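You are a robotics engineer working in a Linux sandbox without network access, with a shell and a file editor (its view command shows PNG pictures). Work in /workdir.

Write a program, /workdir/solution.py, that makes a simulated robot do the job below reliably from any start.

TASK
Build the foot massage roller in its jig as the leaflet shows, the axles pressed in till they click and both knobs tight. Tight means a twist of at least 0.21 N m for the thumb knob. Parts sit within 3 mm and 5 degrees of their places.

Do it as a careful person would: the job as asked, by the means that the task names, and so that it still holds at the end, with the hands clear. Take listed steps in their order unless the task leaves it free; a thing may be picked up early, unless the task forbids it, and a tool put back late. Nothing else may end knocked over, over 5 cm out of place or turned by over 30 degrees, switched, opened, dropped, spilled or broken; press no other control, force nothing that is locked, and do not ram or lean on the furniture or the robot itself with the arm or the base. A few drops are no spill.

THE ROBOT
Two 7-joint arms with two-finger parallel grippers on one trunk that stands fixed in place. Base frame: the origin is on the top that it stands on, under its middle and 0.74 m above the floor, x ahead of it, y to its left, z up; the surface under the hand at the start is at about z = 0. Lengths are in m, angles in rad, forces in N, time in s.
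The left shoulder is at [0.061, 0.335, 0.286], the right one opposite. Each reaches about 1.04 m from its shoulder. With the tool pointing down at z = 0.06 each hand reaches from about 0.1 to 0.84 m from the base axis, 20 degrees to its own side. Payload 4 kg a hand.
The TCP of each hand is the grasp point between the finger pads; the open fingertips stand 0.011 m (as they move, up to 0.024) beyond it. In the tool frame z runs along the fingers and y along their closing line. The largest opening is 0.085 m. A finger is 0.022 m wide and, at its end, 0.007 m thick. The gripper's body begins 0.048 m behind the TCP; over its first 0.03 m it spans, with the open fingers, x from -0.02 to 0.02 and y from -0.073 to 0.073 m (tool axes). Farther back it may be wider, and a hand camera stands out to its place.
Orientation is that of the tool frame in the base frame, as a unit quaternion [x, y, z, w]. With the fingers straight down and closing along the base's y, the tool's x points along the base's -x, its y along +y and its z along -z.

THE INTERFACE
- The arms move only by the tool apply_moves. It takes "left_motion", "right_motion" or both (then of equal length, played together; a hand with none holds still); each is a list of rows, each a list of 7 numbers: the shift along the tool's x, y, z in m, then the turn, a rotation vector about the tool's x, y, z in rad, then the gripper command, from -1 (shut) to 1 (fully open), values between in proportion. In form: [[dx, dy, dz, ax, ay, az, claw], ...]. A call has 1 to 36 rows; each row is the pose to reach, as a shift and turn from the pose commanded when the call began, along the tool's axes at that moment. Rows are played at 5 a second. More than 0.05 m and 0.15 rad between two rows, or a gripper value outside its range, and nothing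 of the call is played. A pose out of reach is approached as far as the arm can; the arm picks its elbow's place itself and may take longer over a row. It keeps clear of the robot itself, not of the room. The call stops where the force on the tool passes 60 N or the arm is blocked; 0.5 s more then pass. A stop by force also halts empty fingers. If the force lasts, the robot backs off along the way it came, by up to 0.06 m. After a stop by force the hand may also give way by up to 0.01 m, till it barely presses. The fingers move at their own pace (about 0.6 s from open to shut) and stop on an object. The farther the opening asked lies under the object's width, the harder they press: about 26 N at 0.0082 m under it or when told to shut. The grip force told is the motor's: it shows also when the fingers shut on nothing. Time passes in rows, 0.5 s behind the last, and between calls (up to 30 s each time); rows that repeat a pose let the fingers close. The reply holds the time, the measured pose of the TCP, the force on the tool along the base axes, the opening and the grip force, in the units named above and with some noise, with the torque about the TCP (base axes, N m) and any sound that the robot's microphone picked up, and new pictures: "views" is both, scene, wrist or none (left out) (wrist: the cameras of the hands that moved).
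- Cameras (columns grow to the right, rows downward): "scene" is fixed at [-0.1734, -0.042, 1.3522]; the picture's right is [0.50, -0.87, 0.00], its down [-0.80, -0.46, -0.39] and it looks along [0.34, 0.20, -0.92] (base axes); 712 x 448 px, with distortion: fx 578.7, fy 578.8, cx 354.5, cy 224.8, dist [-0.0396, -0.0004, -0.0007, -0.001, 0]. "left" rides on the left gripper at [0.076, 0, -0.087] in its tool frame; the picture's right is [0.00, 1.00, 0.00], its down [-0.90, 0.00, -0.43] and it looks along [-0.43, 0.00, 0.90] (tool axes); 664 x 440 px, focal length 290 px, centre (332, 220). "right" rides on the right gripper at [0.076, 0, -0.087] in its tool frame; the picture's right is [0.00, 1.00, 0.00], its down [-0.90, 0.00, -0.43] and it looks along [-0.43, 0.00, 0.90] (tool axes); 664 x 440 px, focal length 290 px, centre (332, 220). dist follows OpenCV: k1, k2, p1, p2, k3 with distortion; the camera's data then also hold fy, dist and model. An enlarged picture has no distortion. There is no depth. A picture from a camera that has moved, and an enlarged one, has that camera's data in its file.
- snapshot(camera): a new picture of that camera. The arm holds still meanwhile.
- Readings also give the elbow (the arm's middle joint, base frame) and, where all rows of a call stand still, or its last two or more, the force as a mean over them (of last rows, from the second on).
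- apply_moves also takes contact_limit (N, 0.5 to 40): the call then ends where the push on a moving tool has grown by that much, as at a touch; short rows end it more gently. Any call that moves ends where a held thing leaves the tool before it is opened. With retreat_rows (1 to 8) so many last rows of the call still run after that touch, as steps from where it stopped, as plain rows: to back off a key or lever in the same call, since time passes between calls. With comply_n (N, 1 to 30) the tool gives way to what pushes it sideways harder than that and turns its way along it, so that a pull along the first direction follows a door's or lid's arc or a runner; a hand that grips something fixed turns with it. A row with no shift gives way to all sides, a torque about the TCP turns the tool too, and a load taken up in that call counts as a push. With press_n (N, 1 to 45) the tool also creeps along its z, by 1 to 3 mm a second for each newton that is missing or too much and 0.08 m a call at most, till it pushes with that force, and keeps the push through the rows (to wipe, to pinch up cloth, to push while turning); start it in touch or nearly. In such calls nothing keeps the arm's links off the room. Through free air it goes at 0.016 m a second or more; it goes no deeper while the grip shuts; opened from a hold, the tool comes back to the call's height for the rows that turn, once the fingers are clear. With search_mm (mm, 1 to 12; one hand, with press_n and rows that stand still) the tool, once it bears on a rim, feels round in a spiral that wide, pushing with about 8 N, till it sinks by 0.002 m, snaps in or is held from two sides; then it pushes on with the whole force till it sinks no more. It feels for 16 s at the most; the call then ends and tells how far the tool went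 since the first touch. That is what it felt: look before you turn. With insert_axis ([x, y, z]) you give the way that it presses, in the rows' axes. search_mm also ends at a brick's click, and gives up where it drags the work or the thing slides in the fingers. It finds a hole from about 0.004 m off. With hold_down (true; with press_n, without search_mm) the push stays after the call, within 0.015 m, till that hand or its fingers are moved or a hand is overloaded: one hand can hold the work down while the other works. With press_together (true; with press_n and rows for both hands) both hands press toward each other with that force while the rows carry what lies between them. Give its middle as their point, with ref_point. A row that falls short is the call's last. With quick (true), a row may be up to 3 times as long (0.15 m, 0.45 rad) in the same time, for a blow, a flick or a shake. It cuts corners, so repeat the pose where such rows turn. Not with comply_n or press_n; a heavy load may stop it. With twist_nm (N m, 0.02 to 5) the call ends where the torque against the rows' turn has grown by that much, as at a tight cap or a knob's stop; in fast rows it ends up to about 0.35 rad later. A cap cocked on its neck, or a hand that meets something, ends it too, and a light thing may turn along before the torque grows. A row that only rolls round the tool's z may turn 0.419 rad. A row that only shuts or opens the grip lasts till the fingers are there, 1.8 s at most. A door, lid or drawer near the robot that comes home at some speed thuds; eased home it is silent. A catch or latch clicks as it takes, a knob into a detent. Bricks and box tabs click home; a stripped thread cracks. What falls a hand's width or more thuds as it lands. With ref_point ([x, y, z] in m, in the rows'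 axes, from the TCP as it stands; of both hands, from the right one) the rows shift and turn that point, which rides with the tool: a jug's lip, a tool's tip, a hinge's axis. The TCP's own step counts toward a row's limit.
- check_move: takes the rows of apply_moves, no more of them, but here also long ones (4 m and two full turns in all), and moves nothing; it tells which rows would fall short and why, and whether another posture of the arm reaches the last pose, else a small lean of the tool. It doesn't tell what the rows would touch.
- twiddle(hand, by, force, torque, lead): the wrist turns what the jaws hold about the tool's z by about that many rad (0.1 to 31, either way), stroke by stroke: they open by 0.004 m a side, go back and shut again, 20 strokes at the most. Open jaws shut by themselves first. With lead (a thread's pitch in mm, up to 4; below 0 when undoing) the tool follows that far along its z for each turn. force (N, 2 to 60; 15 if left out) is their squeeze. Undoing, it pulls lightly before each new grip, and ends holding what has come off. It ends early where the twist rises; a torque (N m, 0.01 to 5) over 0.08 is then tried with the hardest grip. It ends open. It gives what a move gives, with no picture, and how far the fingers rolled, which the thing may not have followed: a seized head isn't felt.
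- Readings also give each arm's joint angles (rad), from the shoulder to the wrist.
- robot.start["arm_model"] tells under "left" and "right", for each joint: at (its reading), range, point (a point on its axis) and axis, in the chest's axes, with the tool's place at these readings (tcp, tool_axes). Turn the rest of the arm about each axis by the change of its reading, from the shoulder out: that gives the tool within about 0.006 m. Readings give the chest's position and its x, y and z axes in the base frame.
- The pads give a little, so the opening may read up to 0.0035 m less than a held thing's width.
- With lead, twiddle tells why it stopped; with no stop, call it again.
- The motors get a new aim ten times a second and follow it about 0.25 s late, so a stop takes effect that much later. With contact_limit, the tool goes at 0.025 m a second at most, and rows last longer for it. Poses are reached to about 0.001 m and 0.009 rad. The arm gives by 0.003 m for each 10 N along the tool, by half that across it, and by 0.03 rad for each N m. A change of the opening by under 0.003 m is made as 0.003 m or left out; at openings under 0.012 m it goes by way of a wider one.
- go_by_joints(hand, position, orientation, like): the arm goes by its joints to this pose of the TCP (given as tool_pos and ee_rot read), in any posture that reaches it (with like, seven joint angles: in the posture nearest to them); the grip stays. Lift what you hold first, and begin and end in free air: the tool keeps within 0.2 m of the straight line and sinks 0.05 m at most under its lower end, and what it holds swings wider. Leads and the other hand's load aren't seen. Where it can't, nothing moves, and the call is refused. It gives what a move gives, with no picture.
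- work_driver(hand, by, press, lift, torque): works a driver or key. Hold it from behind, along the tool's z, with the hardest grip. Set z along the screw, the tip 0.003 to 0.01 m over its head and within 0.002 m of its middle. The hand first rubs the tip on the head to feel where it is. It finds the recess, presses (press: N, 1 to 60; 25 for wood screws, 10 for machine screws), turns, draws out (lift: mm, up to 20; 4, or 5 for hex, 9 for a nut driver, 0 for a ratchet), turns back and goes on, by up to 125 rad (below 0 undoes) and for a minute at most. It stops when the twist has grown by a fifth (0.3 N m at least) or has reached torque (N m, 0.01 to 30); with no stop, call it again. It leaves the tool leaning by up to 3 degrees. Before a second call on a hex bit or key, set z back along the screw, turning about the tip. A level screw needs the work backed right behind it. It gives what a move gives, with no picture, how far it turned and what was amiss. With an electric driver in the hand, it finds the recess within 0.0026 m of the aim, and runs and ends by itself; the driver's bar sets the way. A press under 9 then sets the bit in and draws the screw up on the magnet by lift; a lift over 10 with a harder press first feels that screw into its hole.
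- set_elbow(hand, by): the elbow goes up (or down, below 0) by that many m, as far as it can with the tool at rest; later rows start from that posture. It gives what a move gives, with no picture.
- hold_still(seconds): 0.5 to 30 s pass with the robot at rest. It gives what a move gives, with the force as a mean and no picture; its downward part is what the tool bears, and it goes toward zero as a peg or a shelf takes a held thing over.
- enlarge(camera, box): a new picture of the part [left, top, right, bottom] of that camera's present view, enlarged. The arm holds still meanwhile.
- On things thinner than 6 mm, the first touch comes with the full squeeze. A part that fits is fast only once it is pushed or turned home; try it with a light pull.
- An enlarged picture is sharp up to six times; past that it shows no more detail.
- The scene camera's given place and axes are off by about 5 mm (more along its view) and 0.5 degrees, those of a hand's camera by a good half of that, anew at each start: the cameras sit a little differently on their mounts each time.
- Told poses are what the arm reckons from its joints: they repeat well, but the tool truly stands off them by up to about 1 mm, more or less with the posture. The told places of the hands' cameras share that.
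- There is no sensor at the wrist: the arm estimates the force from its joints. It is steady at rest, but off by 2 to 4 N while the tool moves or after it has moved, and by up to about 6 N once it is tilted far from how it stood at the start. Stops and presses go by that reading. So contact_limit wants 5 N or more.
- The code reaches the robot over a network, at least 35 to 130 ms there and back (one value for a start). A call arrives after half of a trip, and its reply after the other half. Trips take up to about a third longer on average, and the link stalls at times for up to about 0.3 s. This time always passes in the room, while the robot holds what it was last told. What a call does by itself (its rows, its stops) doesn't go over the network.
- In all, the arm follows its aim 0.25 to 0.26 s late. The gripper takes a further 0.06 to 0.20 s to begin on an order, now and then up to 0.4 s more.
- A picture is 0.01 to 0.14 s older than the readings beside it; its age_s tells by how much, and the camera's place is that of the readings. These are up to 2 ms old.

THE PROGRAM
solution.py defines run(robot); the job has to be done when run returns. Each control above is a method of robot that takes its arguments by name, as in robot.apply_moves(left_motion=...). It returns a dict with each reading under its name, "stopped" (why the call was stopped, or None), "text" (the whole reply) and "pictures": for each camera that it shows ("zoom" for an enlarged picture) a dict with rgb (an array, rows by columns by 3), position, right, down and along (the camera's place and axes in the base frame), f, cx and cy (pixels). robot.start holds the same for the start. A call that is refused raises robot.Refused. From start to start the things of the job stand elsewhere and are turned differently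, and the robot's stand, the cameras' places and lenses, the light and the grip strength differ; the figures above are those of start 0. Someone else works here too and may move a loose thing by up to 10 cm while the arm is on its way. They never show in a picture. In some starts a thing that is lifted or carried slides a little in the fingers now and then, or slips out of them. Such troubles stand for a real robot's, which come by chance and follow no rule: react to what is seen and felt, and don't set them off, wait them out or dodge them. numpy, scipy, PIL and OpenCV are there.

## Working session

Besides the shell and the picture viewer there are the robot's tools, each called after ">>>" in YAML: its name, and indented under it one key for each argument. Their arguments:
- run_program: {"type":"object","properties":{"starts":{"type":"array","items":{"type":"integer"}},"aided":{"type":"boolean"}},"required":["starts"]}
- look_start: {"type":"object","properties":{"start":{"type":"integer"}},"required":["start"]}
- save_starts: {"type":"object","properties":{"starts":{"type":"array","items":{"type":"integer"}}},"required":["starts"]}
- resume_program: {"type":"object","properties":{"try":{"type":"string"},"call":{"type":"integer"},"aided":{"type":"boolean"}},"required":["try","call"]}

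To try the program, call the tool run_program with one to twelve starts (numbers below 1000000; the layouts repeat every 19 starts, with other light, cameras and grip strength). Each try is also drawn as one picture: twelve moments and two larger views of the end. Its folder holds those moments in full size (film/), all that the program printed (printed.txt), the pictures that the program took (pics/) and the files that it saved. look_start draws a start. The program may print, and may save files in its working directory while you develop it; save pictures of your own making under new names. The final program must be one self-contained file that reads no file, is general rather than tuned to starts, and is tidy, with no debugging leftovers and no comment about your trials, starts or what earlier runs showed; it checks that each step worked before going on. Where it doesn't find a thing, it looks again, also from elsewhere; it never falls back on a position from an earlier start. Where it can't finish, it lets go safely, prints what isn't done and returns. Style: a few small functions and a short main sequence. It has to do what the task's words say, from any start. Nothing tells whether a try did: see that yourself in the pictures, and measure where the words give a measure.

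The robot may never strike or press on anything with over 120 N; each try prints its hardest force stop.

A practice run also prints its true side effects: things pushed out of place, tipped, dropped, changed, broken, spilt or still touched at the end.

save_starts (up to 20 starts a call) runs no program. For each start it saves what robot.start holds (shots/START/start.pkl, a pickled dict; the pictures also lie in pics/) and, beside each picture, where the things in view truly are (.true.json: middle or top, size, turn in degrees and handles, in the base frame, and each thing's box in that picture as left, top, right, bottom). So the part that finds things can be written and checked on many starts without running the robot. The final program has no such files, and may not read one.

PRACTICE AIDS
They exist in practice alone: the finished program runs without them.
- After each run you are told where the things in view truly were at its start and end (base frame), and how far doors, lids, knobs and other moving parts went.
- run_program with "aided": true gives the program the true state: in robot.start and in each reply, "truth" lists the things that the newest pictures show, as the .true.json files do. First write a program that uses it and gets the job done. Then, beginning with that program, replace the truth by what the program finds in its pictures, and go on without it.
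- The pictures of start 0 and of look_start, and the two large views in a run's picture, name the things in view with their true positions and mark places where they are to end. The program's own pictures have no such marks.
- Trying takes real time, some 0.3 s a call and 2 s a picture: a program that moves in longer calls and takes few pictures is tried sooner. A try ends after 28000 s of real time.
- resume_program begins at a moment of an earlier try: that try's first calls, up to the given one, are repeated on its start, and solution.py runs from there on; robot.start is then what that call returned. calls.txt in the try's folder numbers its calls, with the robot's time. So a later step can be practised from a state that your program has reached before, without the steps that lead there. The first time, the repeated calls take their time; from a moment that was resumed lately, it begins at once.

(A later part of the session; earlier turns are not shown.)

```bash
cd /workdir && ls && wc -l src/*.py dev/*.py && cat src/a_geom.py src/b_see.py
```

```text
dev
mk.sh
old
pics
runs
shots
solution.py
src
start0
  122 src/a_geom.py
  220 src/b_see.py
  143 src/c_hand.py
   94 src/d_plan.py
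  231 src/e_job.py
   73 dev/base.py
   49 dev/cal.py
   20 dev/cases.py
   43 dev/collect.py
   34 dev/dry.py
   22 dev/lay.py
   13 dev/load.py
   70 dev/log.py
   16 dev/m.py
   21 dev/sheet.py
   15 dev/t1.py
   14 dev/t10.py
   12 dev/t11.py
   16 dev/t2.py
   35 dev/t3.py
   26 dev/t4.py
    6 dev/t5.py
   32 dev/t6.py
   23 dev/t7.py
   11 dev/t8.py
   10 dev/t9.py
 1371 total
"""Build the foot massage roller in its jig.

Each hand first measures the jig with its own camera. From then on all places are in the jig's frame: the origin is
on the table under the middle of the base panel, y runs along that panel and z is up. Lengths are in m.
"""
from dataclasses import dataclass, replace

import cv2
import numpy as np
from numpy.linalg import norm
from scipy import ndimage
from scipy.optimize import least_squares
from scipy.spatial.transform import Rotation as Rot

UP = np.array([0.0, 0.0, 1.0])

# The kit
BOARD_TOP, BASE_TOP, PANEL_REST, ROD_TOP = 0.014, 0.030, 0.042, 0.166
AXLE_HOLES = np.array([[0.011, y, 0] for y in (0.046, 0, -0.046)])
ROD_HOLES = np.array([[-0.004, y, 0] for y in (0.094, -0.094)])
PANEL_HOLES = np.vstack([AXLE_HOLES, ROD_HOLES])
AXLE_TOP, COLLAR_TOP = 0.151, 0.033

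# What stands fast, as upright blocks: x, y, half sizes along x and y, radius added to them, top
FIXTURES = ([(0, 0, 9, 9, 0, 0), (0.08, 0, 0.165, 0.41, 0, BOARD_TOP)]  # table, board
            + [(0, 0, 0.04, 0.127, 0, BASE_TOP), (0.055, -0.265, 0.018, 0.096, 0, BASE_TOP)]  # jig, rack
            + [(x, y, 0, 0, 0.004, ROD_TOP) for x, y, _ in ROD_HOLES]  # rods
            + [(0.145, y, 0.037, 0.006, 0, 0.026) for y in (-0.06, 0.06)]  # the loose panel's rests
            + [(x, 0.176 + 0.068 * k, 0, 0, 0.004, 0.025) for x in (-0.03, 0.05, 0.13) for k in range(4)]  # pegs
            + [(0.46 + 0.03 * k, 0, 0.2, 0.26, 0, 0.075 * (k + 1)) for k in range(4)])  # the leaning leaflet

# The robot
EYE = np.array([0.076, 0, -0.087])
WRIST, UPPER_ARM, FOREARM = 0.31, 0.42, 0.314
CLEAR = 0.21  # a TCP at this height passes over everything on the board
HEADINGS = np.arange(24) * np.pi / 12
LEANS = np.radians([0] + [side * lean for lean in (8, 16, 24, 33, 45, 58, 135, 148) for side in (1, -1)])


class Stuck(Exception):
    """The job cannot go on."""


@dataclass(eq=False)
class Shape:
    """A kind of part. Heights run along its axis from its middle; an axle's middle is that of its collar."""
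    name: str
    foot: float
    top: float
    width: float
    hold: float  # the height at which the fingers take it
    rings: list  # (height, radius) of the circles whose hull is its wooden or brass outline


def mirrored(*rings):
    return [(side * height, radius) for height, radius in rings for side in (1, -1)]


STUDDED = Shape("studded roller", 0.0177, 0.0177, 0.036, 0, mirrored((0.0177, 0.0138), (0.0144, 0.0168), (0.0094, 0.0182)))
RIBBED = Shape("ribbed roller", 0.0133, 0.0133, 0.036, 0, mirrored((0.0133, 0.0135), (0.0085, 0.018)))
KNOB = Shape("knob", 0.011, 0.011, 0.03, 0, [(0.0073, 0.0134), (0.002, 0.0144), (-0.0113, 0.0142)])
SLEEVE = Shape("sleeve", 0.055, 0.055, 0.02, 0.03, mirrored((0.055, 0.0095)))
AXLE = Shape("axle", 0.0125, 0.1195, 0.01, 0.078, mirrored((0.0012, 0.008)))
PANEL = Shape("panel", 0.008, 0.008, 0.052, 0, [])


@dataclass(eq=False)
class Part:
    shape: Shape
    middle: np.ndarray
    frame: Rot = Rot.identity()
    pale: bool = False

    @property
    def axis(self):
        return self.frame.apply(UP)

    def block(self):
        shape, axis = self.shape, self.axis
        centre, half = self.middle + axis * (shape.top - shape.foot) / 2, abs(axis) * (shape.top + shape.foot) / 2
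        return *centre[:2], *half[:2], shape.width / 2, centre[2] + half[2] + norm(axis[:2]) * shape.width / 2


# ---------------------------------------------------------------- geometry

def unit(v):
    return v / np.maximum(norm(v, axis=-1, keepdims=True), 1e-12)


def wrap(angle):
    return (angle + np.pi) % (2 * np.pi) - np.pi


def bearing(v):
    return np.arctan2(v[..., 1], v[..., 0])


def swing(a, b):
    """The shortest turn that takes direction a to b."""
    c = np.cross(a, b)
    return Rot.from_rotvec(unit(c) * np.arctan2(norm(c), a @ b))


def along(axis):
    """A frame with its z on this axis and its y level."""
    return Rot.from_euler("ZY", [np.arctan2(axis[1], axis[0]), np.arctan2(norm(axis[:2]), axis[2])])


def tool(heading, lean=0.0):
    """The tool pointing down with its camera toward heading, and the wrist leaning that way."""
    return Rot.from_euler("ZYX", np.stack(np.broadcast_arrays(heading, lean, np.pi), axis=-1))


def at_height(p, z):
    return np.array([p[0], p[1], z])


def laid(pose, points, z):
    """Points of a flat thing that lies at (x, y, yaw) and this height."""
    return Rot.from_euler("z", pose[2]).apply(points) + at_height(pose, z)


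# ---------------------------------------------------------------- seeing

class View:
    """A picture of a hand's camera, placed by what that hand knows of its camera's mount and of the jig."""

    def __init__(self, picture, mount, jig=np.zeros(3), gain=None):
        self.picture, self.rgb, self.f = picture, picture["rgb"], picture["f"]
        axes = np.column_stack([picture[k] for k in ("right", "down", "along")])
        back, sag = Rot.from_euler("z", -jig[2]), at_height(mount[6:], 0)
        self.eye = back.apply(picture["position"] + axes @ mount[:3] + np.cross(UP, sag) * EYE[2] - at_height(jig, 0))
        self.axes = (back * Rot.from_rotvec(sag)).as_matrix() @ axes @ Rot.from_rotvec(mount[3:6]).as_matrix()
        self.middle = np.array([picture["cx"], picture["cy"]]) - 0.5
        self.size = np.array(self.rgb.shape[1::-1])
        if gain is not None:
            self.find_wood(gain)

    def find_wood(self, gain):
        """Map the hues, and how many pixels each pixel lies inside the edge of wood or brass."""
        log = np.log(cv2.GaussianBlur((self.rgb * gain).astype(np.float32), (0, 0), 0.8) + 4)
        self.red, yellow = log[..., 0] - log[..., 1], log[..., 1] - log[..., 2]
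        self.pale = yellow - 1.4 * self.red
        mask = cv2.medianBlur(((self.red > -0.06) & (self.red + yellow > 0.14)).astype(np.uint8), 3)
        _, labels, stats, _ = cv2.connectedComponentsWithStats(1 - mask)
        mask[stats[labels, cv2.CC_STAT_AREA] < (0.015 * self.f / self.eye[2]) ** 2] = 1
        inside, outside = (cv2.distanceTransform(m, cv2.DIST_L2, 5).clip(0, 999) for m in (mask, 1 - mask))
        self.wood = cv2.GaussianBlur(inside - outside + 0.5 - mask, (0, 0), 1)

    def pixels(self, points):
        d = (points - self.eye) @ self.axes
        return d[..., :2] / np.maximum(d[..., 2:], 1e-3) * self.f + self.middle

    def on_level(self, pixels, z):
        rays = (pixels - self.middle) / self.f @ self.axes[:, :2].T + self.axes[:, 2]
        return self.eye + rays * (z - self.eye[2]) / np.minimum(rays[..., 2:], -1e-3)

    def shows(self, points):
        """Whether the points are in the picture and not behind the open fingers."""
        u = self.pixels(points)
        right, down = np.moveaxis((u - self.middle) / self.f, -1, 0)
        return np.all((u > 5) & (u < self.size - 6), axis=-1) & ((down < 0.14) | (abs(right) < 0.28) & (down < 0.55))

    def sample(self, image, points):
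        u = self.pixels(points)
        return ndimage.map_coordinates(image, [u[..., 1], u[..., 0]], order=1, mode="nearest")


def dark_spots(view):
    """The pixels of what looks like holes in a panel."""
    red = cv2.GaussianBlur(view.rgb[..., 0].astype(np.float32), (0, 0), 0.6) + 1
    k = int(view.f * 0.02 / view.eye[2]) | 1
    around = cv2.morphologyEx(red, cv2.MORPH_CLOSE, cv2.getStructuringElement(cv2.MORPH_ELLIPSE, (k, k)))
    weight = np.clip((0.8 - red / around) / 0.4, 0, 1)
    labels, n = ndimage.label(ndimage.binary_dilation(weight > 0.5))
    area = ndimage.sum(weight, labels, range(1, n + 1)) / k ** 2
    keep = 1 + np.flatnonzero((area > 0.06) & (area < 0.9))
    return np.array(ndimage.center_of_mass(weight, labels, keep)).reshape(-1, 2)[:, ::-1]


def hole_rows(view, z):
    """The (x, y, yaw) of each panel whose top is at this height, with its number of empty rod holes."""
    points = view.on_level(dark_spots(view), z)
    rows = []
    for a, b in zip(*np.nonzero(abs(norm(points[:, None] - points, axis=2) - 0.092) < 0.007)):
        yaw = bearing(points[a] - points[b]) - np.pi / 2
        pose = at_height((points[a] + points[b]) / 2 - laid([0, 0, yaw], AXLE_HOLES[1], 0), wrap(yaw))
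        miss = norm(laid(pose, PANEL_HOLES, z)[:, None] - points, axis=2).min(1)
        between = laid(pose, AXLE_HOLES / 2 - [0.01, 0, 0], z)
        red, blue = (view.sample(view.rgb[..., k], between) for k in (0, 2))
        if miss[1] < 0.002 and np.all(red > 1.3 * blue):
            rows.append((pose, np.sum(miss[3:] < 0.008)))
    return sorted(rows, key=lambda row: row[0][0])


def hole_misses(view, spots, holes):
    d = view.pixels(holes)[:, None] - spots
    return d[range(len(d)), norm(d, axis=2).argmin(1)].ravel()


def fit_holes(misses, x):
    """The x with the least misses in pixels, and their typical size."""
    for scale in (6, 2, 0.5):
        fit = least_squares(misses, x, loss="cauchy", f_scale=scale, x_scale=0.003)
        x = fit.x
    return x, np.percentile(abs(fit.fun), 75)


def fit_mount(views, jig, panel):
    """Fit the camera's mount (shift, turn, the wrist's sag: 8 numbers), the jig (3) and the loose panel (3)."""
    spots = [dark_spots(view) for view in views]

    def misses(x):
        holes = np.vstack([laid(x[8:11], AXLE_HOLES, BASE_TOP), laid(x[11:], PANEL_HOLES, PANEL_REST)])
        seen = [hole_misses(View(view.picture, x[:8]), s, holes) for view, s in zip(views, spots)]
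        return np.concatenate([x[:3] * 30, x[3:8] * 20, *seen])

    return fit_holes(misses, np.r_[np.zeros(8), jig, panel])


def outline(shape, middle, axis, eye):
    """Evenly spaced points on the part's outline as seen from eye."""
    height, radius = np.array(shape.rings).T
    ray, turn = unit(middle - eye), np.linspace(0, 2 * np.pi, 33)[:, None]
    side = unit(np.array([-ray[2], 0, ray[0]]))
    normals = np.cos(turn) * side + np.sin(turn) * np.cross(ray, side) - ray * radius.max() / norm(middle - eye)
    across = normals - np.outer(normals @ axis, axis)
    k = np.argmax(np.outer(normals @ axis, height) + np.outer(norm(across, axis=1), radius), axis=1)
    corners = middle + np.outer(height[k], axis) + unit(across) * radius[k, None]
    run = np.r_[0, np.cumsum(norm(np.diff(corners, axis=0), axis=1))]
    return np.column_stack([np.interp(np.arange(96) / 96 * run[-1], run, c) for c in corners.T])


def outline_misses(views, shape, middle, axis):
    """By how many mm the outline's points lie inside the wood, for each view."""
    return np.array([view.sample(view.wood, outline(shape, middle, axis, view.eye))
                     * 1000 * ((middle - view.eye) @ view.axes[:, 2]) / view.f for view in views])


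def fit_outline(views, part, freedoms=np.eye(6)):
    """Move the part till its outline lies on the wood's edge. A freedom is a shift of its middle and of its axis."""
    start, moves = np.r_[part.middle, part.axis], freedoms * np.repeat([0.001, 0.05], 3)

    def misses(x):
        pose = start + x @ moves
        return outline_misses(views, part.shape, pose[:3], unit(pose[3:])).ravel()

    x, steps = np.zeros(len(moves)), np.eye(len(moves))
    for scale in (8, 6, 4, 3, 2, 2, 2, 2):
        miss = misses(x)
        slope = np.column_stack([misses(x + 0.3 * step) - miss for step in steps]) / 0.3
        weighted = slope.T / (1 + (miss / scale) ** 2) ** 2
        x -= np.linalg.solve(weighted @ slope + 0.5 * steps, weighted @ miss)
    pose = start + x @ moves
    return replace(part, middle=pose[:3], frame=along(pose[3:]))


def wood_spots(views, centre):
    """The places near centre where the views agree that something wooden stands out from the table."""
    steps = np.arange(-0.28, 0.28, 0.002)
    grid = centre + np.stack(np.meshgrid(steps, steps, 0.019, indexing="ij"), -1)[:, :, 0]
    sight = np.array([view.shows(grid) for view in views])
    wood = np.array([view.sample(view.wood, grid) > -2 for view in views]) & sight
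    ground = np.any([view.sample(view.red, grid) < -0.08 for view in views] & sight & ~wood, axis=0)
    solid = (wood.sum(0) >= np.maximum(2, 0.5 * sight.sum(0))) & ~ground
    thick = ndimage.gaussian_filter(ndimage.distance_transform_edt(solid), 1) * 0.002
    on_table = ndimage.uniform_filter(1.0 * ground, 35) > 0.25
    spots = grid[(thick == ndimage.maximum_filter(thick, 11)) & (thick > 0.0055) & on_table]
    spots = spots[np.all(abs(spots - centre) < [0.21, 0.17, 1], axis=1)]
    return [spot for k, spot in enumerate(spots) if np.all(norm(spots[:k] - spot, axis=1) > 0.02)]


def misfit(views, part):
    """How badly the part explains the views, in about mm of outline."""
    miss = outline_misses(views, part.shape, part.middle, part.axis)
    cost, on_edge = abs(miss.clip(-3, 2)).mean(), abs(miss) < 2.5
    if on_edge.mean() < 0.35 or not 0 < part.middle[2] < 0.085:
        return np.inf
    if part.shape is not STUDDED:
        ripple = np.median(abs(miss - ndimage.gaussian_filter1d(miss, 2, mode="wrap"))[on_edge])
        cost += 3 * max(ripple - 0.15, 0)
    if part.shape is KNOB:
        insert = part.middle + part.frame.apply([[x, y, -KNOB.foot] for x in (-0.004, 0.004) for y in (-0.004, 0.004)])
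        for view in views:
            facing = unit(part.middle - view.eye) @ part.axis > 0.3
            brass = np.mean(view.sample(view.pale, insert if facing else face(view, part)) > 0.25)
            cost += (1 - brass if facing else min(4 * brass, 1)) / len(views)
    return cost


def face(view, part):
    """Points that the view sees well inside the part's outline."""
    rim = outline(part.shape, part.middle, part.axis, view.eye)
    return part.middle + (rim - part.middle) * np.resize([0.3, 0.55, 0.8], (len(rim), 1))


def identify(views, spot):
    """The part that these close views show at the spot, or None."""
    axes = [UP, -UP] + [laid([0, 0, turn], [1, 0, 0], 0) for turn in np.arange(8) * np.pi / 4]
    guesses = [Part(AXLE, at_height(spot, BASE_TOP))]
    guesses += [Part(shape, at_height(spot, 0.008 + (shape.foot if axis[2] else shape.width / 2)), along(axis))
                for shape in (STUDDED, RIBBED, SLEEVE, KNOB) for axis in (axes if shape is KNOB else axes[1:6])]
    part = min((fit_outline(views, guess) for guess in guesses), key=lambda fit: misfit(views, fit))
    if misfit(views, part) > 1.35:
        return None
    part.pale = part.shape in (STUDDED, RIBBED) and np.median([v.sample(v.pale, face(v, part)) for v in views]) > 0.03
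    return replace(part, frame=along(UP)) if part.shape is AXLE else at_rest(part)


def at_rest(part):
    """A part that nearly stands or lies on the table or the board, made to do so exactly."""
    shape, axis = part.shape, part.axis if part.shape is KNOB or part.axis[2] > 0 else -part.axis
    for exact, height in ((axis * UP, shape.foot), (axis * [1, 1, 0], 0.475 * shape.width)):
        for z in (height, height + BOARD_TOP):
            if norm(exact) > 0.985 and abs(part.middle[2] - z) < 0.004:
                return replace(part, middle=at_height(part.middle, z), frame=along(exact + 0.0))
    return replace(part, frame=along(axis))


def find_panel(views):
    """The loose panel, by its five holes, or None."""
    for pose in [pose for view in views for pose, rod_holes in hole_rows(view, PANEL_REST) if rod_holes == 2]:
        seen = [(view, dark_spots(view)) for view in views if view.shows(at_height(pose, PANEL_REST))]

        def misses(x):
            holes = Rot.from_euler("xyz", x[3:]).apply(PANEL_HOLES + PANEL.top * UP) + x[:3]
            return np.concatenate([x[3:5] * 20, *(hole_misses(view, spots, holes) for view, spots in seen)])

        x, miss = fit_holes(misses, np.r_[pose[:2], PANEL_REST - PANEL.top, 0, 0, pose[2]])
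        if seen and miss < 0.8 and 0 < x[2] < 0.06:
            return Part(PANEL, x[:3], Rot.from_euler("xyz", x[3:]))
    return None


def find_again(view, part):
    """The part as this view shows it, or None if it is no longer at its place."""
    seen = find_panel([view]) if part.shape is PANEL else fit_outline([view], part, np.eye(6)[:2])
    if seen and norm(seen.middle - part.middle) < 0.007 and (part.shape is PANEL or misfit([view], seen) < 1.6):
        return seen
    return None
```

```bash
cd /workdir && cat src/c_hand.py src/d_plan.py
```

```text
# ---------------------------------------------------------------- one arm

class Hand:
    def __init__(self, robot, side):
        self.robot, self.side, self.sign = robot, side, 1 if side == "left" else -1
        self.mount, self.jig, self.gain, self.width = np.zeros(8), np.zeros(3), None, 0.085
        self.clicks = 0
        self.read(robot.start)

    def read(self, reply):
        back, origin = Rot.from_euler("z", -self.jig[2]), at_height(self.jig, 0)
        self.reply, self.gap = reply, reply[self.side + "_finger_gap"]
        self.shoulder = back.apply([0.06, 0.33 * self.sign, 0.286] - origin)
        self.pos = back.apply(reply[self.side + "_tool_pos"] - origin)
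        self.rot = back * Rot.from_quat(reply[self.side + "_ee_rot"])
        self.roll = -self.sign * reply[self.side + "_joint angles"][6]
        self.clicks += "snap" in reply["text"] or "click" in reply["text"]
        self.parked = False
        return reply

    def rows(self, poses):
        back, claw = self.rot.inv(), self.width / 0.0425 - 1
        rows = [np.r_[back.apply(pos - self.pos), (back * rot).as_rotvec(), claw].tolist() for pos, rot in poses]
        return {self.side + "_motion": rows}

    def play(self, poses, **options):
        """Go through the poses; False if the move was stopped."""
        return not any(self.read(self.robot.apply_moves(**self.rows(poses[k:k + 36]), **options))["stopped"]
                       for k in range(0, len(poses), 36))

    def posture(self, pos, rot):
        """With the elbow up: the way from shoulder to wrist, the wrist's bend and its roll."""
        out = pos - WRIST * rot.apply(UP) - self.shoulder
        reach = norm(out, axis=-1, keepdims=True)
        dip = np.arccos(np.clip((FOREARM ** 2 + reach ** 2 - UPPER_ARM ** 2) / (2 * FOREARM * reach), -1, 1))
        forearm = (rot.inv() * Rot.from_rotvec(unit(np.cross(UP, out)) * dip)).apply(unit(out))
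        return out, np.arccos(forearm[..., 2].clip(-1, 1)), bearing(forearm)

    def strain(self, pos, rot):
        """A cost for each pose that passes 20 where the arm is at a limit."""
        out, bend, roll = self.posture(pos, rot)
        reach, ahead = norm(out, axis=-1), np.sum(out * unit((pos - self.shoulder) * [1, 1, 0]), axis=-1)
        margins = [reach - 0.245, 0.725 - reach, ahead - 0.1, (2.04 - bend) / 5, (bend - 0.25) / 5, (2.95 - abs(roll)) / 12]
        return 20 * np.exp(-np.min(margins, axis=0) / 0.008) + 0.1 * abs(roll)

    def polar(self, pos, rot, roll=None):
        """A pose as bearing and distance from the shoulder, height, heading (unwound like the last joint) and lean."""
        lean, out = swing(-UP, rot.apply(UP)), pos - self.shoulder
        wrist, _, usual_roll = self.posture(pos, rot)
        near = bearing(wrist) + (usual_roll if roll is None else roll)
        heading = near + wrap(bearing((lean.inv() * rot).apply([1, 0, 0])) - near)
        return np.r_[bearing(out), norm(out[:2]), pos[2], heading, lean.as_rotvec()]

    def travel(self, pos, rot):
        """Swing round the shoulder to a pose, rolling the way that the last joint can go."""
        a, b = self.polar(self.pos, self.rot, self.roll), self.polar(pos, rot)
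        d = b - a
        n = 1 + int(max(norm(d[:3] * [max(a[1], b[1]), 1, 1]) / 0.045, (abs(d[3]) + norm(d[4:])) / 0.14))
        return self.play([(laid([*self.shoulder[:2], v[0]], [v[1], 0, 0], v[2]), Rot.from_rotvec(v[4:]) * tool(v[3]))
                          for v in np.linspace(a, b, n + 1)[1:]])

    def line(self, pos, rot, step=0.03, **options):
        turn = (self.rot.inv() * rot).as_rotvec()
        n = 1 + int(max(norm(pos - self.pos) / step, norm(turn) / 0.14))
        return self.play([(self.pos + (pos - self.pos) * t, self.rot * Rot.from_rotvec(turn * t))
                          for t in np.arange(1, n + 1) / n], **options)

    def settle(self, pos, rot, drop=0.0):
        """Correct the pose till the point that far below the TCP stands right."""
        point = rot.inv().apply(-drop * UP)
        for _ in range(5):
            miss = pos + rot.apply(point) - self.pos - self.rot.apply(point)
            if norm(miss * [1, 1, 0.4]) < 0.0006:
                break
            self.line(self.pos + 0.7 * miss, self.rot)

    def grip(self, width):
        self.width = width
        self.play([(self.pos, self.rot)] * 2)

    def press(self, force, rows, **options):
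        self.play([(self.pos, self.rot)] * rows, press_n=force, insert_axis=self.rot.inv().apply(-UP).tolist(), **options)

    def holds(self, shape):
        return abs(self.gap - shape.width + 0.001) < 0.004

    def above(self, pos, z):
        """The place over pos at height z, kept off the arm's own base."""
        out = (pos - self.shoulder) * [1, 1, 0]
        return at_height(self.shoulder, z) + unit(out) * np.maximum(norm(out, axis=-1, keepdims=True), 0.15)

    def rise(self, z=CLEAR):
        if self.pos[2] < z - 0.003:
            self.line(self.above(self.pos, z), self.rot)

    def park(self):
        self.rise()
        self.travel(self.shoulder + [0.12, 0.3 * self.sign, 0.06], tool(1.2 * self.sign + np.clip(self.roll, -2, 2)))
        self.parked = True

    def look_from(self, eye, target):
        """Bring the camera to eye, or as near as the arm lets it, and take a view of the target."""
        out = eye - self.shoulder
        eye = laid([*self.shoulder[:2], bearing(out)], [np.clip(norm(out[:2]), 0.18, 0.55), 0, 0], eye[2])
        rots = Rot.concatenate([swing(rot.apply([-0.2, 0, 0.98]), unit(target - eye)) * rot for rot in tool(HEADINGS)])
        places = eye - rots.apply(EYE)
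        turns = np.array([self.polar(*pose)[3] for pose in zip(places, rots)]) - self.polar(self.pos, self.rot, self.roll)[3]
        k = np.argmin(self.strain(places, rots) + 0.3 * abs(turns))
        self.rise()
        self.width = 0.085
        self.travel(places[k], rots[k])
        return self.look()

    def look(self):
        picture = self.robot.snapshot(camera=self.side)["pictures"][self.side]
        return View(picture, self.mount, self.jig, self.gain)

    def look_closely(self, wide, point, span):
        """Enlarge the present wide view to about span round the point."""
        share = span * wide.f / ((point - wide.eye) @ wide.axes[:, 2]) / wide.size[1]
        half = wide.size / 2 * np.clip(share, 1 / 6, 0.9)
        middle = np.clip(wide.pixels(point), half, wide.size - half)
        reply = self.robot.enlarge(camera=self.side, box=[int(v) for v in (*(middle - half), *(middle + half))])
        return View(reply["pictures"]["zoom"], self.mount, self.jig, self.gain)

    def calibrate(self, jig, panel):
        """Measure the camera's mount, its colours and the jig from four sides; returns the panel's (x, y, yaw)."""
        out, way, views = at_height((jig + panel) / 2, 0) - self.shoulder, np.copysign(1, self.roll), []
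        for roll, z, aside in ((2.4, 0.22, 0), (0.8, 0.32, 0.1), (-0.8, 0.22, 0), (-2.4, 0.32, -0.1)):
            distance = np.clip(norm(out[:2]), 0.25, 0.79 - 0.6 * z)
            self.travel(laid([*self.shoulder[:2], bearing(out)], [distance, way * aside, 0], z), tool(bearing(out) + way * roll))
            self.play([(self.pos, self.rot)])
            views.append(self.look())
        x, miss = fit_mount(views, jig, panel)
        if miss > 0.6:
            return None
        board = laid(x[8:11], np.linspace([0.075, -0.12, 0], [0.075, 0.12, 0], 30), BOARD_TOP)
        blue = np.array([np.median(np.hstack([v.sample(v.rgb[..., k], board[v.shows(board)]) for v in views])) for k in range(3)])
        self.mount, self.jig, self.gain = x[:8], x[8:11], [0.86, 1, 1.08] * (blue[1] / blue)
        self.read(self.reply)
        return x[11:]


# ---------------------------------------------------------------- planning

def gripper_balls(width):
    """Balls (x, y, z, radius) that fill the gripper at this opening, in the tool's axes."""
    pad = width / 2
    tip = np.sqrt(0.057 ** 2 - (pad - 0.005) ** 2) - 0.0325
    finger = [(0.008, pad + 0.0035, tip - 0.0035, 0.0035), (0.007, pad + 0.005, tip - 0.017, 0.005),
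              (0.005, pad + 0.01, tip - 0.033, 0.009), (0.012, pad + 0.005, tip - 0.05, 0.008),
              (0.004, pad + 0.021, tip - 0.052, 0.011), (0.006, 0.058, -0.075, 0.014), (0.008, 0.018, -0.078, 0.02)]
    balls = [(a * x, b * y, z, r) for x, y, z, r in finger for a in (1, -1) for b in (1, -1)]
    return np.array(balls + [(0.08, 0, -0.1, 0.032)] + [(0, 0, -z, 0.047) for z in (0.125, 0.18, 0.24, WRIST)])


def distances(points, blocks):
    """From each point to each block."""
    off = abs(points[..., None, :2] - blocks[:, :2]) - blocks[:, 2:4]
    aside = norm(np.maximum(off, 0), axis=-1) + np.minimum(off.max(-1), 0) - blocks[:, 4]
    return np.maximum(aside, points[..., None, 2] - blocks[:, 5])


def grasps(part):
    """The tool's poses on a part: places and quaternions, by the way it is held and by turns that keep that hold."""
    lean, heading = np.meshgrid(LEANS, HEADINGS, indexing="ij")
    if part.shape is PANEL:
        lean, heading = np.zeros((2, 1)), np.array([[0.5], [-0.5]]) * np.pi
    rots = part.frame * tool(heading.ravel(), lean.ravel())
    depth = 0.0165 + 0.0065 * abs(np.sin(2 * lean.reshape(-1, 1)))
    places = part.middle + part.axis * part.shape.hold - rots.apply(UP) * depth
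    return np.hstack([places, rots.as_quat()]).reshape(*lean.shape, 7)


def grasp_costs(hands, poses, width, blocks):
    """The cost of each hand in each pose: infinite where it is out of reach or the gripper has no room."""
    flat = poses.reshape(-1, 7)
    axes, costs = Rot.from_quat(flat[:, 3:]).as_matrix(), np.full((len(hands), len(flat)), np.inf)
    usable = (axes[:, 2, 2] < -0.48) & (abs(axes[:, 2, 1]) < 0.3)
    if usable.any():
        places, axes, balls = flat[usable, :3], axes[usable], gripper_balls(width)
        room = (distances(places[:, None] + balls[:, :3] @ axes.mT, blocks) - balls[:, 3:]).min(1)
        tight = 20 * np.exp(-room.clip(-0.01) / 0.0015).sum(1)
        cost = np.array([tight + hand.strain(places, Rot.from_matrix(axes)) for hand in hands])
        costs[:, usable] = np.where(cost < 20, cost, np.inf) + 4 * norm(axes[:, :2, 2], axis=1) + 10 * abs(axes[:, 2, 1])
    return costs.reshape(len(hands), *poses.shape[:2])


def resting_places(shape, blocks):
    """Free places on the board where a part can be put down to be taken anew."""
    spots = np.array([[x, y, BOARD_TOP] for x in (0.01, 0.09, 0.18) for y in np.arange(-5, 6) * 0.0695])
    spots = spots[distances(spots, blocks[blocks[:, 5] > BOARD_TOP]).min(1) > 0.035]
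    places = [Part(shape, spot + shape.foot * UP) for spot in spots]
    if shape is KNOB:
        places += [Part(shape, spot + shape.width / 2 * UP, tool(turn, -np.pi / 2)) for spot in spots for turn in HEADINGS[::6]]
    return [] if shape in (AXLE, PANEL) else places


@dataclass
class Move:
    """One carry. A grasp is the hold's index and the turn's index into grasps()."""
    hand: Hand
    part: Part
    source: tuple  # (the part by the end that is to be up, grasp)
    target: tuple  # (where it goes, grasp)
    refuge: tuple  # (where it can be put down if it doesn't go in, grasp)


def plan(hands, parts, goal, blocks):
    """The first carry of the cheapest way to bring one of the parts to goal (None: to any resting place)."""
    shape = parts[0].shape
    ends = (1, -1) if shape in (STUDDED, RIBBED, SLEEVE) else (1,)
    sources = [(part, part if end > 0 else replace(part, frame=along(-part.axis))) for part in parts for end in ends]
    nodes = sources + [(None, place) for place in resting_places(shape, blocks(None)) + [goal] * bool(goal)]
    cost = np.array([grasp_costs(hands, grasps(place), shape.width + (0.016 if own else 0.008), blocks(own))
                     for own, place in nodes])
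    if goal and shape is KNOB:
        cost[-1, :, 1:] = np.inf
    best, n = cost.min(-1), len(sources)
    both = best[:, None] + best[n:] + 4
    step, to_go = both.min((2, 3)), np.array([np.inf if goal and place is not goal else 0 for _, place in nodes[n:]])
    for _ in range(3):
        to_go = np.minimum(to_go, (step[n:] + to_go).min(1, initial=np.inf))
    total = both[:n] + to_go[:, None, None] + [[1.5 * hand.parked] for hand in hands]
    if not np.isfinite(total).any():
        return None
    a, b, hand, hold = np.unravel_index(total.argmin(), total.shape)
    refuges = [k for k in range(n, len(nodes) - 1) if nodes[k][1].axis[2] > 0.9 and np.isfinite(best[k, hand, hold])]
    c = min(refuges, key=lambda k: best[k, hand, hold] + to_go[k - n], default=a)
    return Move(hands[hand], nodes[a][0], *((nodes[k][1], (hold, cost[k, hand, hold].argmin())) for k in (a, b + n, c)))


def tool_pose(part, grasp):
    pose = grasps(part)[grasp]
    return pose[:3], Rot.from_quat(pose[3:])
```

```bash
cd /workdir && cat src/e_job.py dev/log.py dev/cases.py mk.sh
```

```text
# ---------------------------------------------------------------- handling

def carry_height(shape):
    return CLEAR + shape.foot + shape.hold


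def pick(hand, part, grasp):
    """Take the part, if it is still there, and lift it."""
    pos, rot = tool_pose(part, grasp)
    closing = rot.apply([0, 1, 0])
    up = 0.055 * unit(UP - closing * closing[2])
    hand.rise()
    hand.width = part.shape.width + (0.03 if part.shape is PANEL else 0.016)
    hand.travel(hand.above(pos, CLEAR), rot)
    hand.line(pos + up, rot)
    seen = find_again(hand.look(), part)
    if not seen:
        return False
    pos, rot = tool_pose(seen, grasp)
    hand.line(pos + 0.001 * UP, rot, 0.005, contact_limit=10)
    if norm(hand.pos - pos) < 0.005:
        hand.settle(pos, rot)
        hand.grip(0)
    if not hand.holds(part.shape):
        hand.grip(part.shape.width + 0.016)
    hand.line(pos + up, rot, 0.015)
    hand.rise(carry_height(part.shape))
    return hand.holds(part.shape)


def let_go(hand):
    hand.grip(min(hand.gap + 0.01, 0.085))
    hand.line(hand.pos + 0.03 * UP, hand.rot, 0.015)
    hand.rise()


def put_down(hand, place, grasp):
    pos, rot = tool_pose(place, grasp)
    hand.rise(carry_height(place.shape))
    hand.travel(hand.above(pos, carry_height(place.shape)), rot)
    hand.line(pos + 0.02 * UP, rot)
    hand.line(pos - 0.006 * UP, rot, 0.002, contact_limit=6)
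    let_go(hand)


def lower_on(hand, goal, grasp, entry):
    """Lower the held part to its place, which begins to guide it where its foot is at the height entry."""
    pos, rot = tool_pose(goal, grasp)
    drop = pos[2] - goal.middle[2] + goal.shape.foot
    start = at_height(pos, entry + drop + 0.008)
    hand.travel(at_height(pos, carry_height(goal.shape)), rot)
    hand.line(start, rot)
    hand.settle(start, rot, drop)
    if not hand.holds(goal.shape) or norm(hand.pos - start) > 0.004:
        return False
    for _ in range(2):
        hand.line(at_height(hand.pos, pos[2] - 0.001), hand.rot, 0.004, contact_limit=8)
        if hand.pos[2] < pos[2] + 0.004 or not hand.holds(goal.shape):
            break
        hand.press(10, 4, search_mm=4)
    return hand.holds(goal.shape) and hand.pos[2] < pos[2] + 0.004


def press_in(hand, goal, grasp):
    """Press an axle in till it clicks: in the grip, and failing that with the shut fingertips on its top."""
    clicks = hand.clicks
    if not lower_on(hand, goal, grasp, BASE_TOP):
        return False
    if hand.clicks == clicks:
        hand.press(25, 7)
    let_go(hand)
    if hand.clicks == clicks:
        rot = swing(hand.rot.apply(UP), -UP) * hand.rot
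        hand.grip(0)
        hand.line(at_height(goal.middle, AXLE_TOP + 0.035), rot)
        hand.settle(at_height(goal.middle, AXLE_TOP + 0.03), rot)
        hand.line(at_height(hand.pos, AXLE_TOP + 0.02), rot, 0.003, contact_limit=8)
        hand.press(35, 8)
        hand.rise()
    if hand.clicks == clicks:
        print("An axle was pressed home, but no click was heard.")
    return True


def slide_on(hand, goal, grasp):
    """Bring a part down its axle or rods as far as the fingers reach, and let it go."""
    roller = goal.shape in (STUDDED, RIBBED)
    if not lower_on(hand, goal, grasp, AXLE_TOP if roller else ROD_TOP):
        return False
    let_go(hand)
    return True


def screw_on(hand, goal, grasp):
    if not lower_on(hand, goal, grasp, ROD_TOP):
        return False
    rolled = 0
    for _ in range(5):
        reply = hand.read(hand.robot.twiddle(hand=hand.side, by=31, lead=1.25, torque=0.3))
        rolled += reply["fingers rolled"]
        if reply["stopped"]:
            break
    let_go(hand)
    return True


class Bench:
    """The two hands and what they know of the parts."""

    def __init__(self, robot):
        self.hands = [Hand(robot, "right"), Hand(robot, "left")]
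        self.loose, self.fitted = [], []

    def use(self, hand):
        for other in self.hands:
            if other is not hand and not other.parked:
                other.park()
        return hand

    def blocks(self, leave_out):
        right, left = (hand.shoulder[:2] for hand in self.hands)
        robot = [(*right, 0, 0, 0.055, 0.35), (*left, 0, 0, 0.055, 0.35), (*((right + left) / 2 - [0.04, 0]), 0, 0, 0.06, 1)]
        return np.array(FIXTURES + robot + [part.block() for part in self.loose + self.fitted if part is not leave_out])

    def find_jig(self, hand):
        self.use(hand)
        for x, y in ((0.3, 0.14), (0.36, 0), (0.36, 0.28), (0.45, 0.14), (0.3, -0.14)):
            view = hand.look_from(np.array([x, y + 0.04 * hand.sign, 0.44]), np.array([x + 0.03, y, 0]))
            jigs = [pose for pose, rod_holes in hole_rows(view, BASE_TOP) if rod_holes < 2 and abs(pose[2]) < 1.5]
            panels = [pose for pose, rod_holes in hole_rows(view, PANEL_REST) if rod_holes == 2]
            panel = hand.calibrate(jigs[0], panels[0]) if jigs and panels else None
            if panel is not None:
                middle = laid([0, 0, -hand.jig[2]], at_height(panel - hand.jig, 0), PANEL_REST - PANEL.top)
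                self.loose = [part for part in self.loose if part.shape is not PANEL]
                self.loose.append(Part(PANEL, middle, Rot.from_euler("z", panel[2] - hand.jig[2])))
                return
        raise Stuck("the jig was not found")

    def survey(self, x, y):
        """Look at the table round (x, y) from four sides, and add the parts that are new there."""
        centre = np.array([x, y, 0])
        hand = self.use(min(self.hands, key=lambda h: (h.gain is None, norm(h.shoulder - centre))))
        eyes = centre + np.array([[-0.04, -0.22, 0.44], [-0.12, 0, 0.48], [0.14, 0.04, 0.44], [-0.06, 0.24, 0.42]]) * [1, hand.sign, 1]
        views = [hand.look_from(eye, centre) for eye in eyes]
        if all(part.shape is not PANEL for part in self.loose + self.fitted):
            self.loose += filter(None, [find_panel(views)])
        spots = [spot for spot in wood_spots(views, centre) if self.is_new(spot)]
        close = [[] for _ in spots]
        for eye in eyes[::-1] if spots else []:
            wide = hand.look_from(eye, centre)
            for spot, seen in zip(spots, close):
                if wide.shows(spot):
                    seen.append(hand.look_closely(wide, spot + 0.02 * UP, 0.14))
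        for spot, seen in zip(spots, close):
            part = identify(seen, spot) if len(seen) > 1 else None
            if part and self.is_new(part.middle):
                self.loose.append(part)

    def is_new(self, spot):
        in_jig = abs(spot[0]) < 0.03 and abs(spot[1]) < 0.12
        return not in_jig and all(norm((part.middle - spot)[:2]) > 0.018 for part in self.loose)

    def find(self, shape, pale):
        """The loose parts of this kind; if none is known, look for them, first where the kit has them."""
        side = 1 if shape in (STUDDED, RIBBED) else -1
        regions = iter([(0.05, 0.28), (0.08, 0), (-0.1, 0.2), (0.12, 0.42), (-0.1, 0.42), (0.05, -0.28), (-0.1, -0.1)])
        while not (parts := [part for part in self.loose if part.shape is shape and part.pale == pale]):
            x, y = next(regions, (None, None))
            if x is None:
                raise Stuck("it was not found")
            self.survey(x, side * y)
        return parts

    def next_move(self, goal):
        """The next carry toward goal; if the parts for it are hemmed in, one that takes a neighbour away."""
        parts = self.find(goal.shape, goal.pale)
        move = plan(self.hands, parts, goal, self.blocks)
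        for other in sorted(self.loose, key=lambda part: norm(part.middle - parts[0].middle))[1:3]:
            move = move or plan(self.hands, [other], None, self.blocks)
        if not move:
            raise Stuck("no hand can get at it")
        return move

    def fit(self, goal, fasten):
        """Bring a part like goal to its place, regrasping it as often as needed, and fasten it there."""
        for _ in range(10):
            move = self.next_move(goal)
            hand, aside = self.use(move.hand), move.target
            self.loose.remove(move.part)
            if not pick(hand, *move.source):
                self.survey(*move.part.middle[:2])
                continue
            if move.target[0] is goal:
                if fasten(hand, *move.target):
                    self.fitted.append(goal)
                    return
                aside = move.refuge
            if hand.holds(move.part.shape):
                put_down(hand, *aside)
                self.survey(*aside[0].middle[:2])
        raise Stuck("it does not go in")


def leaflet():
    """The steps in their order, each a part at the place where the fingers leave it, and how it gets there."""
    steps = [(Part(AXLE, at_height(hole, AXLE_TOP - AXLE.top)), press_in) for hole in AXLE_HOLES]
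    stacks = [COLLAR_TOP] * 3
    layers = [((STUDDED, True), (RIBBED, False), (STUDDED, True)), ((STUDDED, False), (RIBBED, True), (STUDDED, False)),
              ((STUDDED, True), (RIBBED, True), (STUDDED, True)), (None, (RIBBED, False), None)]
    for k, (shape, pale) in [(k, roller) for layer in layers for k, roller in enumerate(layer) if roller]:
        z = max(stacks[k] + shape.foot, AXLE_TOP - 0.058)
        steps.append((Part(shape, at_height(AXLE_HOLES[k], z), pale=pale), slide_on))
        stacks[k] += 2 * shape.foot
    steps += [(Part(SLEEVE, at_height(hole, BASE_TOP + SLEEVE.foot)), slide_on) for hole in ROD_HOLES]
    steps += [(Part(PANEL, (BASE_TOP + 2 * SLEEVE.foot + PANEL.foot) * UP), slide_on)]
    return steps + [(Part(KNOB, at_height(hole, ROD_TOP - 0.003 + KNOB.foot)), screw_on) for hole in ROD_HOLES]


def run(robot):
    bench, steps = Bench(robot), leaflet()
    try:
        for hand in bench.hands:
            bench.find_jig(hand)
        bench.survey(0.05, 0.28)
        bench.survey(0.05, -0.28)
        while steps:
            bench.fit(*steps[0])
            steps.pop(0)
    except (Stuck, robot.Refused) as trouble:
        print(f"Stopped at the {steps[0][0].shape.name}: {trouble}. Not fitted:", ", ".join(s[0].shape.name for s in steps))
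    bench.use(None)


# ======== development logging
import pickle, traceback
np.set_printoptions(suppress=True, linewidth=250)
_REC=[]; _B=[None]
def _t(): return max(h.reply['time'] for h in _B[0].hands)
def _p(p): return 'None' if p is None else f"{'pale ' if p.pale else ''}{p.shape.name} {(p.middle*1000).round(1)} ax {p.axis.round(2)}"
def _pack(v):
    p=dict(v.picture); p['rgb']=cv2.imencode('.png',p['rgb'])[1]; return p
def _wrap(owner,name,after=None,before=None):
    f=getattr(owner,name) if owner else globals()[name]
    def g(*a,**k):
        if before: before(*a,**k)
        r=f(*a,**k)
        if after: after(r,*a,**k)
        return r
    if owner: setattr(owner,name,g)
    else: globals()[name]=g
def _extra(h): return [l for l in h.reply['text'].split('\n') if not l.startswith(('left','right','chest','time'))]
def _play(r,h,poses,**o):
    e=_extra(h); err=norm(h.pos-poses[-1][0]); rerr=(h.rot.inv()*poses[-1][1]).magnitude()
    if o.get('press_n') or e or err>0.008 or rerr>0.05: print('   play',h.reply['time'],h.side[0],(h.pos*1000).round(1),f'err {err*1000:.1f} {rerr:.2f}',{k:v for k,v in o.items() if k!='insert_axis'},'F',h.reply[h.side+'_wrist_force'],'gap',h.gap,e, h.reply[h.side+'_joint angles'] if not o else '')
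_wrap(Hand,'play',_play)
def _inhand(h,shape,tag):
    r=h.robot.snapshot(camera=h.side); w=View(r['pictures'][h.side],h.mount,h.jig)
    T=[t for t in r.get('truth') or [] if shape.name in t['name']]; t=None; rel=None
    for q in T: q['c']=Rot.from_euler('z',-h.jig[2]).apply(np.array(q['centre'])-at_height(h.jig,0))
    if T: t=min(T,key=lambda t:norm(t['c']-h.pos)); rel=(h.rot.inv().apply(t['c']-h.pos)*1000).round(1)
    print('   hand',tag,h.reply['time'],'gap',h.gap,'rel',rel,'tilt',t and t['tilt'],'q',np.round(h.reply[h.side+'_joint angles'],1))
    z=h.look_closely(w,h.pos+h.rot.apply(UP)*(0.016+shape.hold*0.6),0.075 if shape.hold==0 else 0.11) if shape is not PANEL else w
    _REC.append(dict(kind='hand',tag=tag,shape=shape.name,cal=(h.mount,h.jig,h.gain),wide=_pack(w),zoom=_pack(z),pos=h.pos,quat=h.rot.as_quat(),truth=t,time=h.reply['time'],gap=h.gap))
_CUR=[None]
def _move(m,b,goal):
    _CUR[0]=m.part.shape
    print(f'{_t():.0f} MOVE',m.hand.side,_p(m.source[0]),'lean',round(np.degrees(LEANS[m.source[1][0]])),'head',m.source[1][1]*15,'->','GOAL' if m.target[0] is goal else 'rest',(m.target[0].middle*1000).round(),m.target[0].axis.round(1),'head',m.target[1][1]*15)
_wrap(Bench,'next_move',_move)
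_wrap(Bench,'__init__',lambda r,b,robot:_B.__setitem__(0,b))
_wrap(Hand,'grip',lambda r,h,w: w==0 and h.gap>0.004 and _inhand(h,_CUR[0],'shut'))
_wrap(Hand,'settle',lambda r,h,pos,rot,drop=0: drop and _inhand(h,_CUR[0],'over'))
_wrap(None,'pick',lambda r,*a: r or print('   PICK FAILED gap',a[0].gap))
_wrap(None,'lower_on',lambda r,h,*a: print('   lowered' if r else '   LOWER FAILED',(h.pos*1000).round(1),h.gap))
def _again(r,v,p):
    s=None if p.shape is PANEL else fit_outline([v],p,np.eye(6)[:2])
    print('   again',r and ((r.middle-p.middle)*1000).round(1),s and round(misfit([v],s),2))
    h=[h for h in _B[0].hands if norm(h.pos-v.eye)<0.13][0]
    _REC.append(dict(kind='again',cal=(h.mount,h.jig,h.gain),wide=_pack(v),shape=p.shape.name,middle=p.middle,axis=p.axis,ok=bool(r),time=_t()))
_wrap(None,'find_again',_again)
_wrap(None,'identify',lambda r,V,s: print('   seen',s[:2].round(3),len(V),_p(r),r and round(misfit(V,r),2)))
_wrap(None,'fit_mount',lambda r,*a: print('cal',(r[0]*1000).round(1),round(r[1],2)))
_wrap(Bench,'survey',before=lambda b,x,y: print(f'{_t():.0f} SURVEY {x:.2f} {y:.2f}'))
_run=run
def run(robot):
    tw=robot.twiddle
    def twiddle(**k):
        r=tw(**k); print('   twiddle',r['time'],k,r[k['hand']+'_tool_pos'],r[k['hand']+'_moment'],[l for l in r['text'].split('\n') if not l.startswith(('left','right','chest','time'))]); return r
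    robot.twiddle=twiddle
    try: _run(robot)
    except Exception: print('CRASH',traceback.format_exc())
    print(f'{_t():.0f} END')
    try:
        h=_B[0].hands[1]; ims=[]
        for eye in ([0.24,0.05,0.36],):
            w=h.look_from(np.array(eye),np.array([0,0,0.09])); ims.append(h.look_closely(w,np.array([0,0,0.1]),0.2).rgb[:,:,::-1])
            T=robot.snapshot(camera='left').get('truth') or []
        cv2.imwrite('final.png',np.hstack(ims)); h.park()
        for t in sorted(T,key=lambda t:t['name']): print('TRUE',t['name'],((np.array(t['centre'])-at_height(h.jig,0))*1000).round(),t['tilt'])
    except Exception: print(traceback.format_exc())
    pickle.dump(_REC,open('rec.pkl','wb'))
    print(' '*3000)
import sys,glob,pickle,types,time,cv2,numpy as np
np.set_printoptions(suppress=True,linewidth=200)
S=types.ModuleType('S'); sys.modules['S']=S
exec(compile(''.join(open(f).read() for f in sorted(glob.glob('/workdir/src/*.py'))),'all','exec'),S.__dict__)
def unpack(p,cal):
    p=dict(p); p['rgb']=cv2.imdecode(p['rgb'],1); return S.View(p,np.resize(np.r_[cal[0],0,0],8),*cal[1:])
def crop(v,p,half=0.03,n=160,img=None):
    u=v.pixels(np.array(p)); h=half*v.f/((p-v.eye)@v.axes[:,2]); s=n/2/h
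    return cv2.warpAffine(v.rgb if img is None else img,np.array([[s,0,n/2-s*u[0]],[0,s,n/2-s*u[1]]]),(n,n),flags=cv2.INTER_CUBIC)[:,:,::-1].copy(), lambda q:(q-u)*s+n/2
def sheet(ims,c=12,name='/workdir/dev/m.png'):
    ims=ims+[ims[0]*0]*(-len(ims)%c); cv2.imwrite(name,np.vstack([np.hstack(ims[i:i+c]) for i in range(0,len(ims),c)]))
def sides(pat='runs/010_*'):
    for d in sorted(glob.glob('/workdir/'+pat)):
        rec,T=pickle.load(open(d+'/views.pkl','rb'))
        for r in rec:
            j=r['cal'][1]; TT=[]
            for t in T:
                t=dict(t); t['c']=S.Rot.from_euler('z',-j[2]).apply(np.array(t['centre'])-[j[0],j[1],0])
                if any(k in t['name'] for k in ('ed roller','knob','sleeve','axle')) and (t['c'][1]>0)==(r['side']=='left') and all(np.linalg.norm(t['c']-u['c'])>0.01 for u in TT): TT.append(t)
            yield int(d.split('start')[-1]),r,TT
cd /workdir; if [ "$1" = final ]; then cat src/*.py > solution.py; else cat src/*.py dev/log.py $1 > solution.py; fi; python -c "import solution"
```

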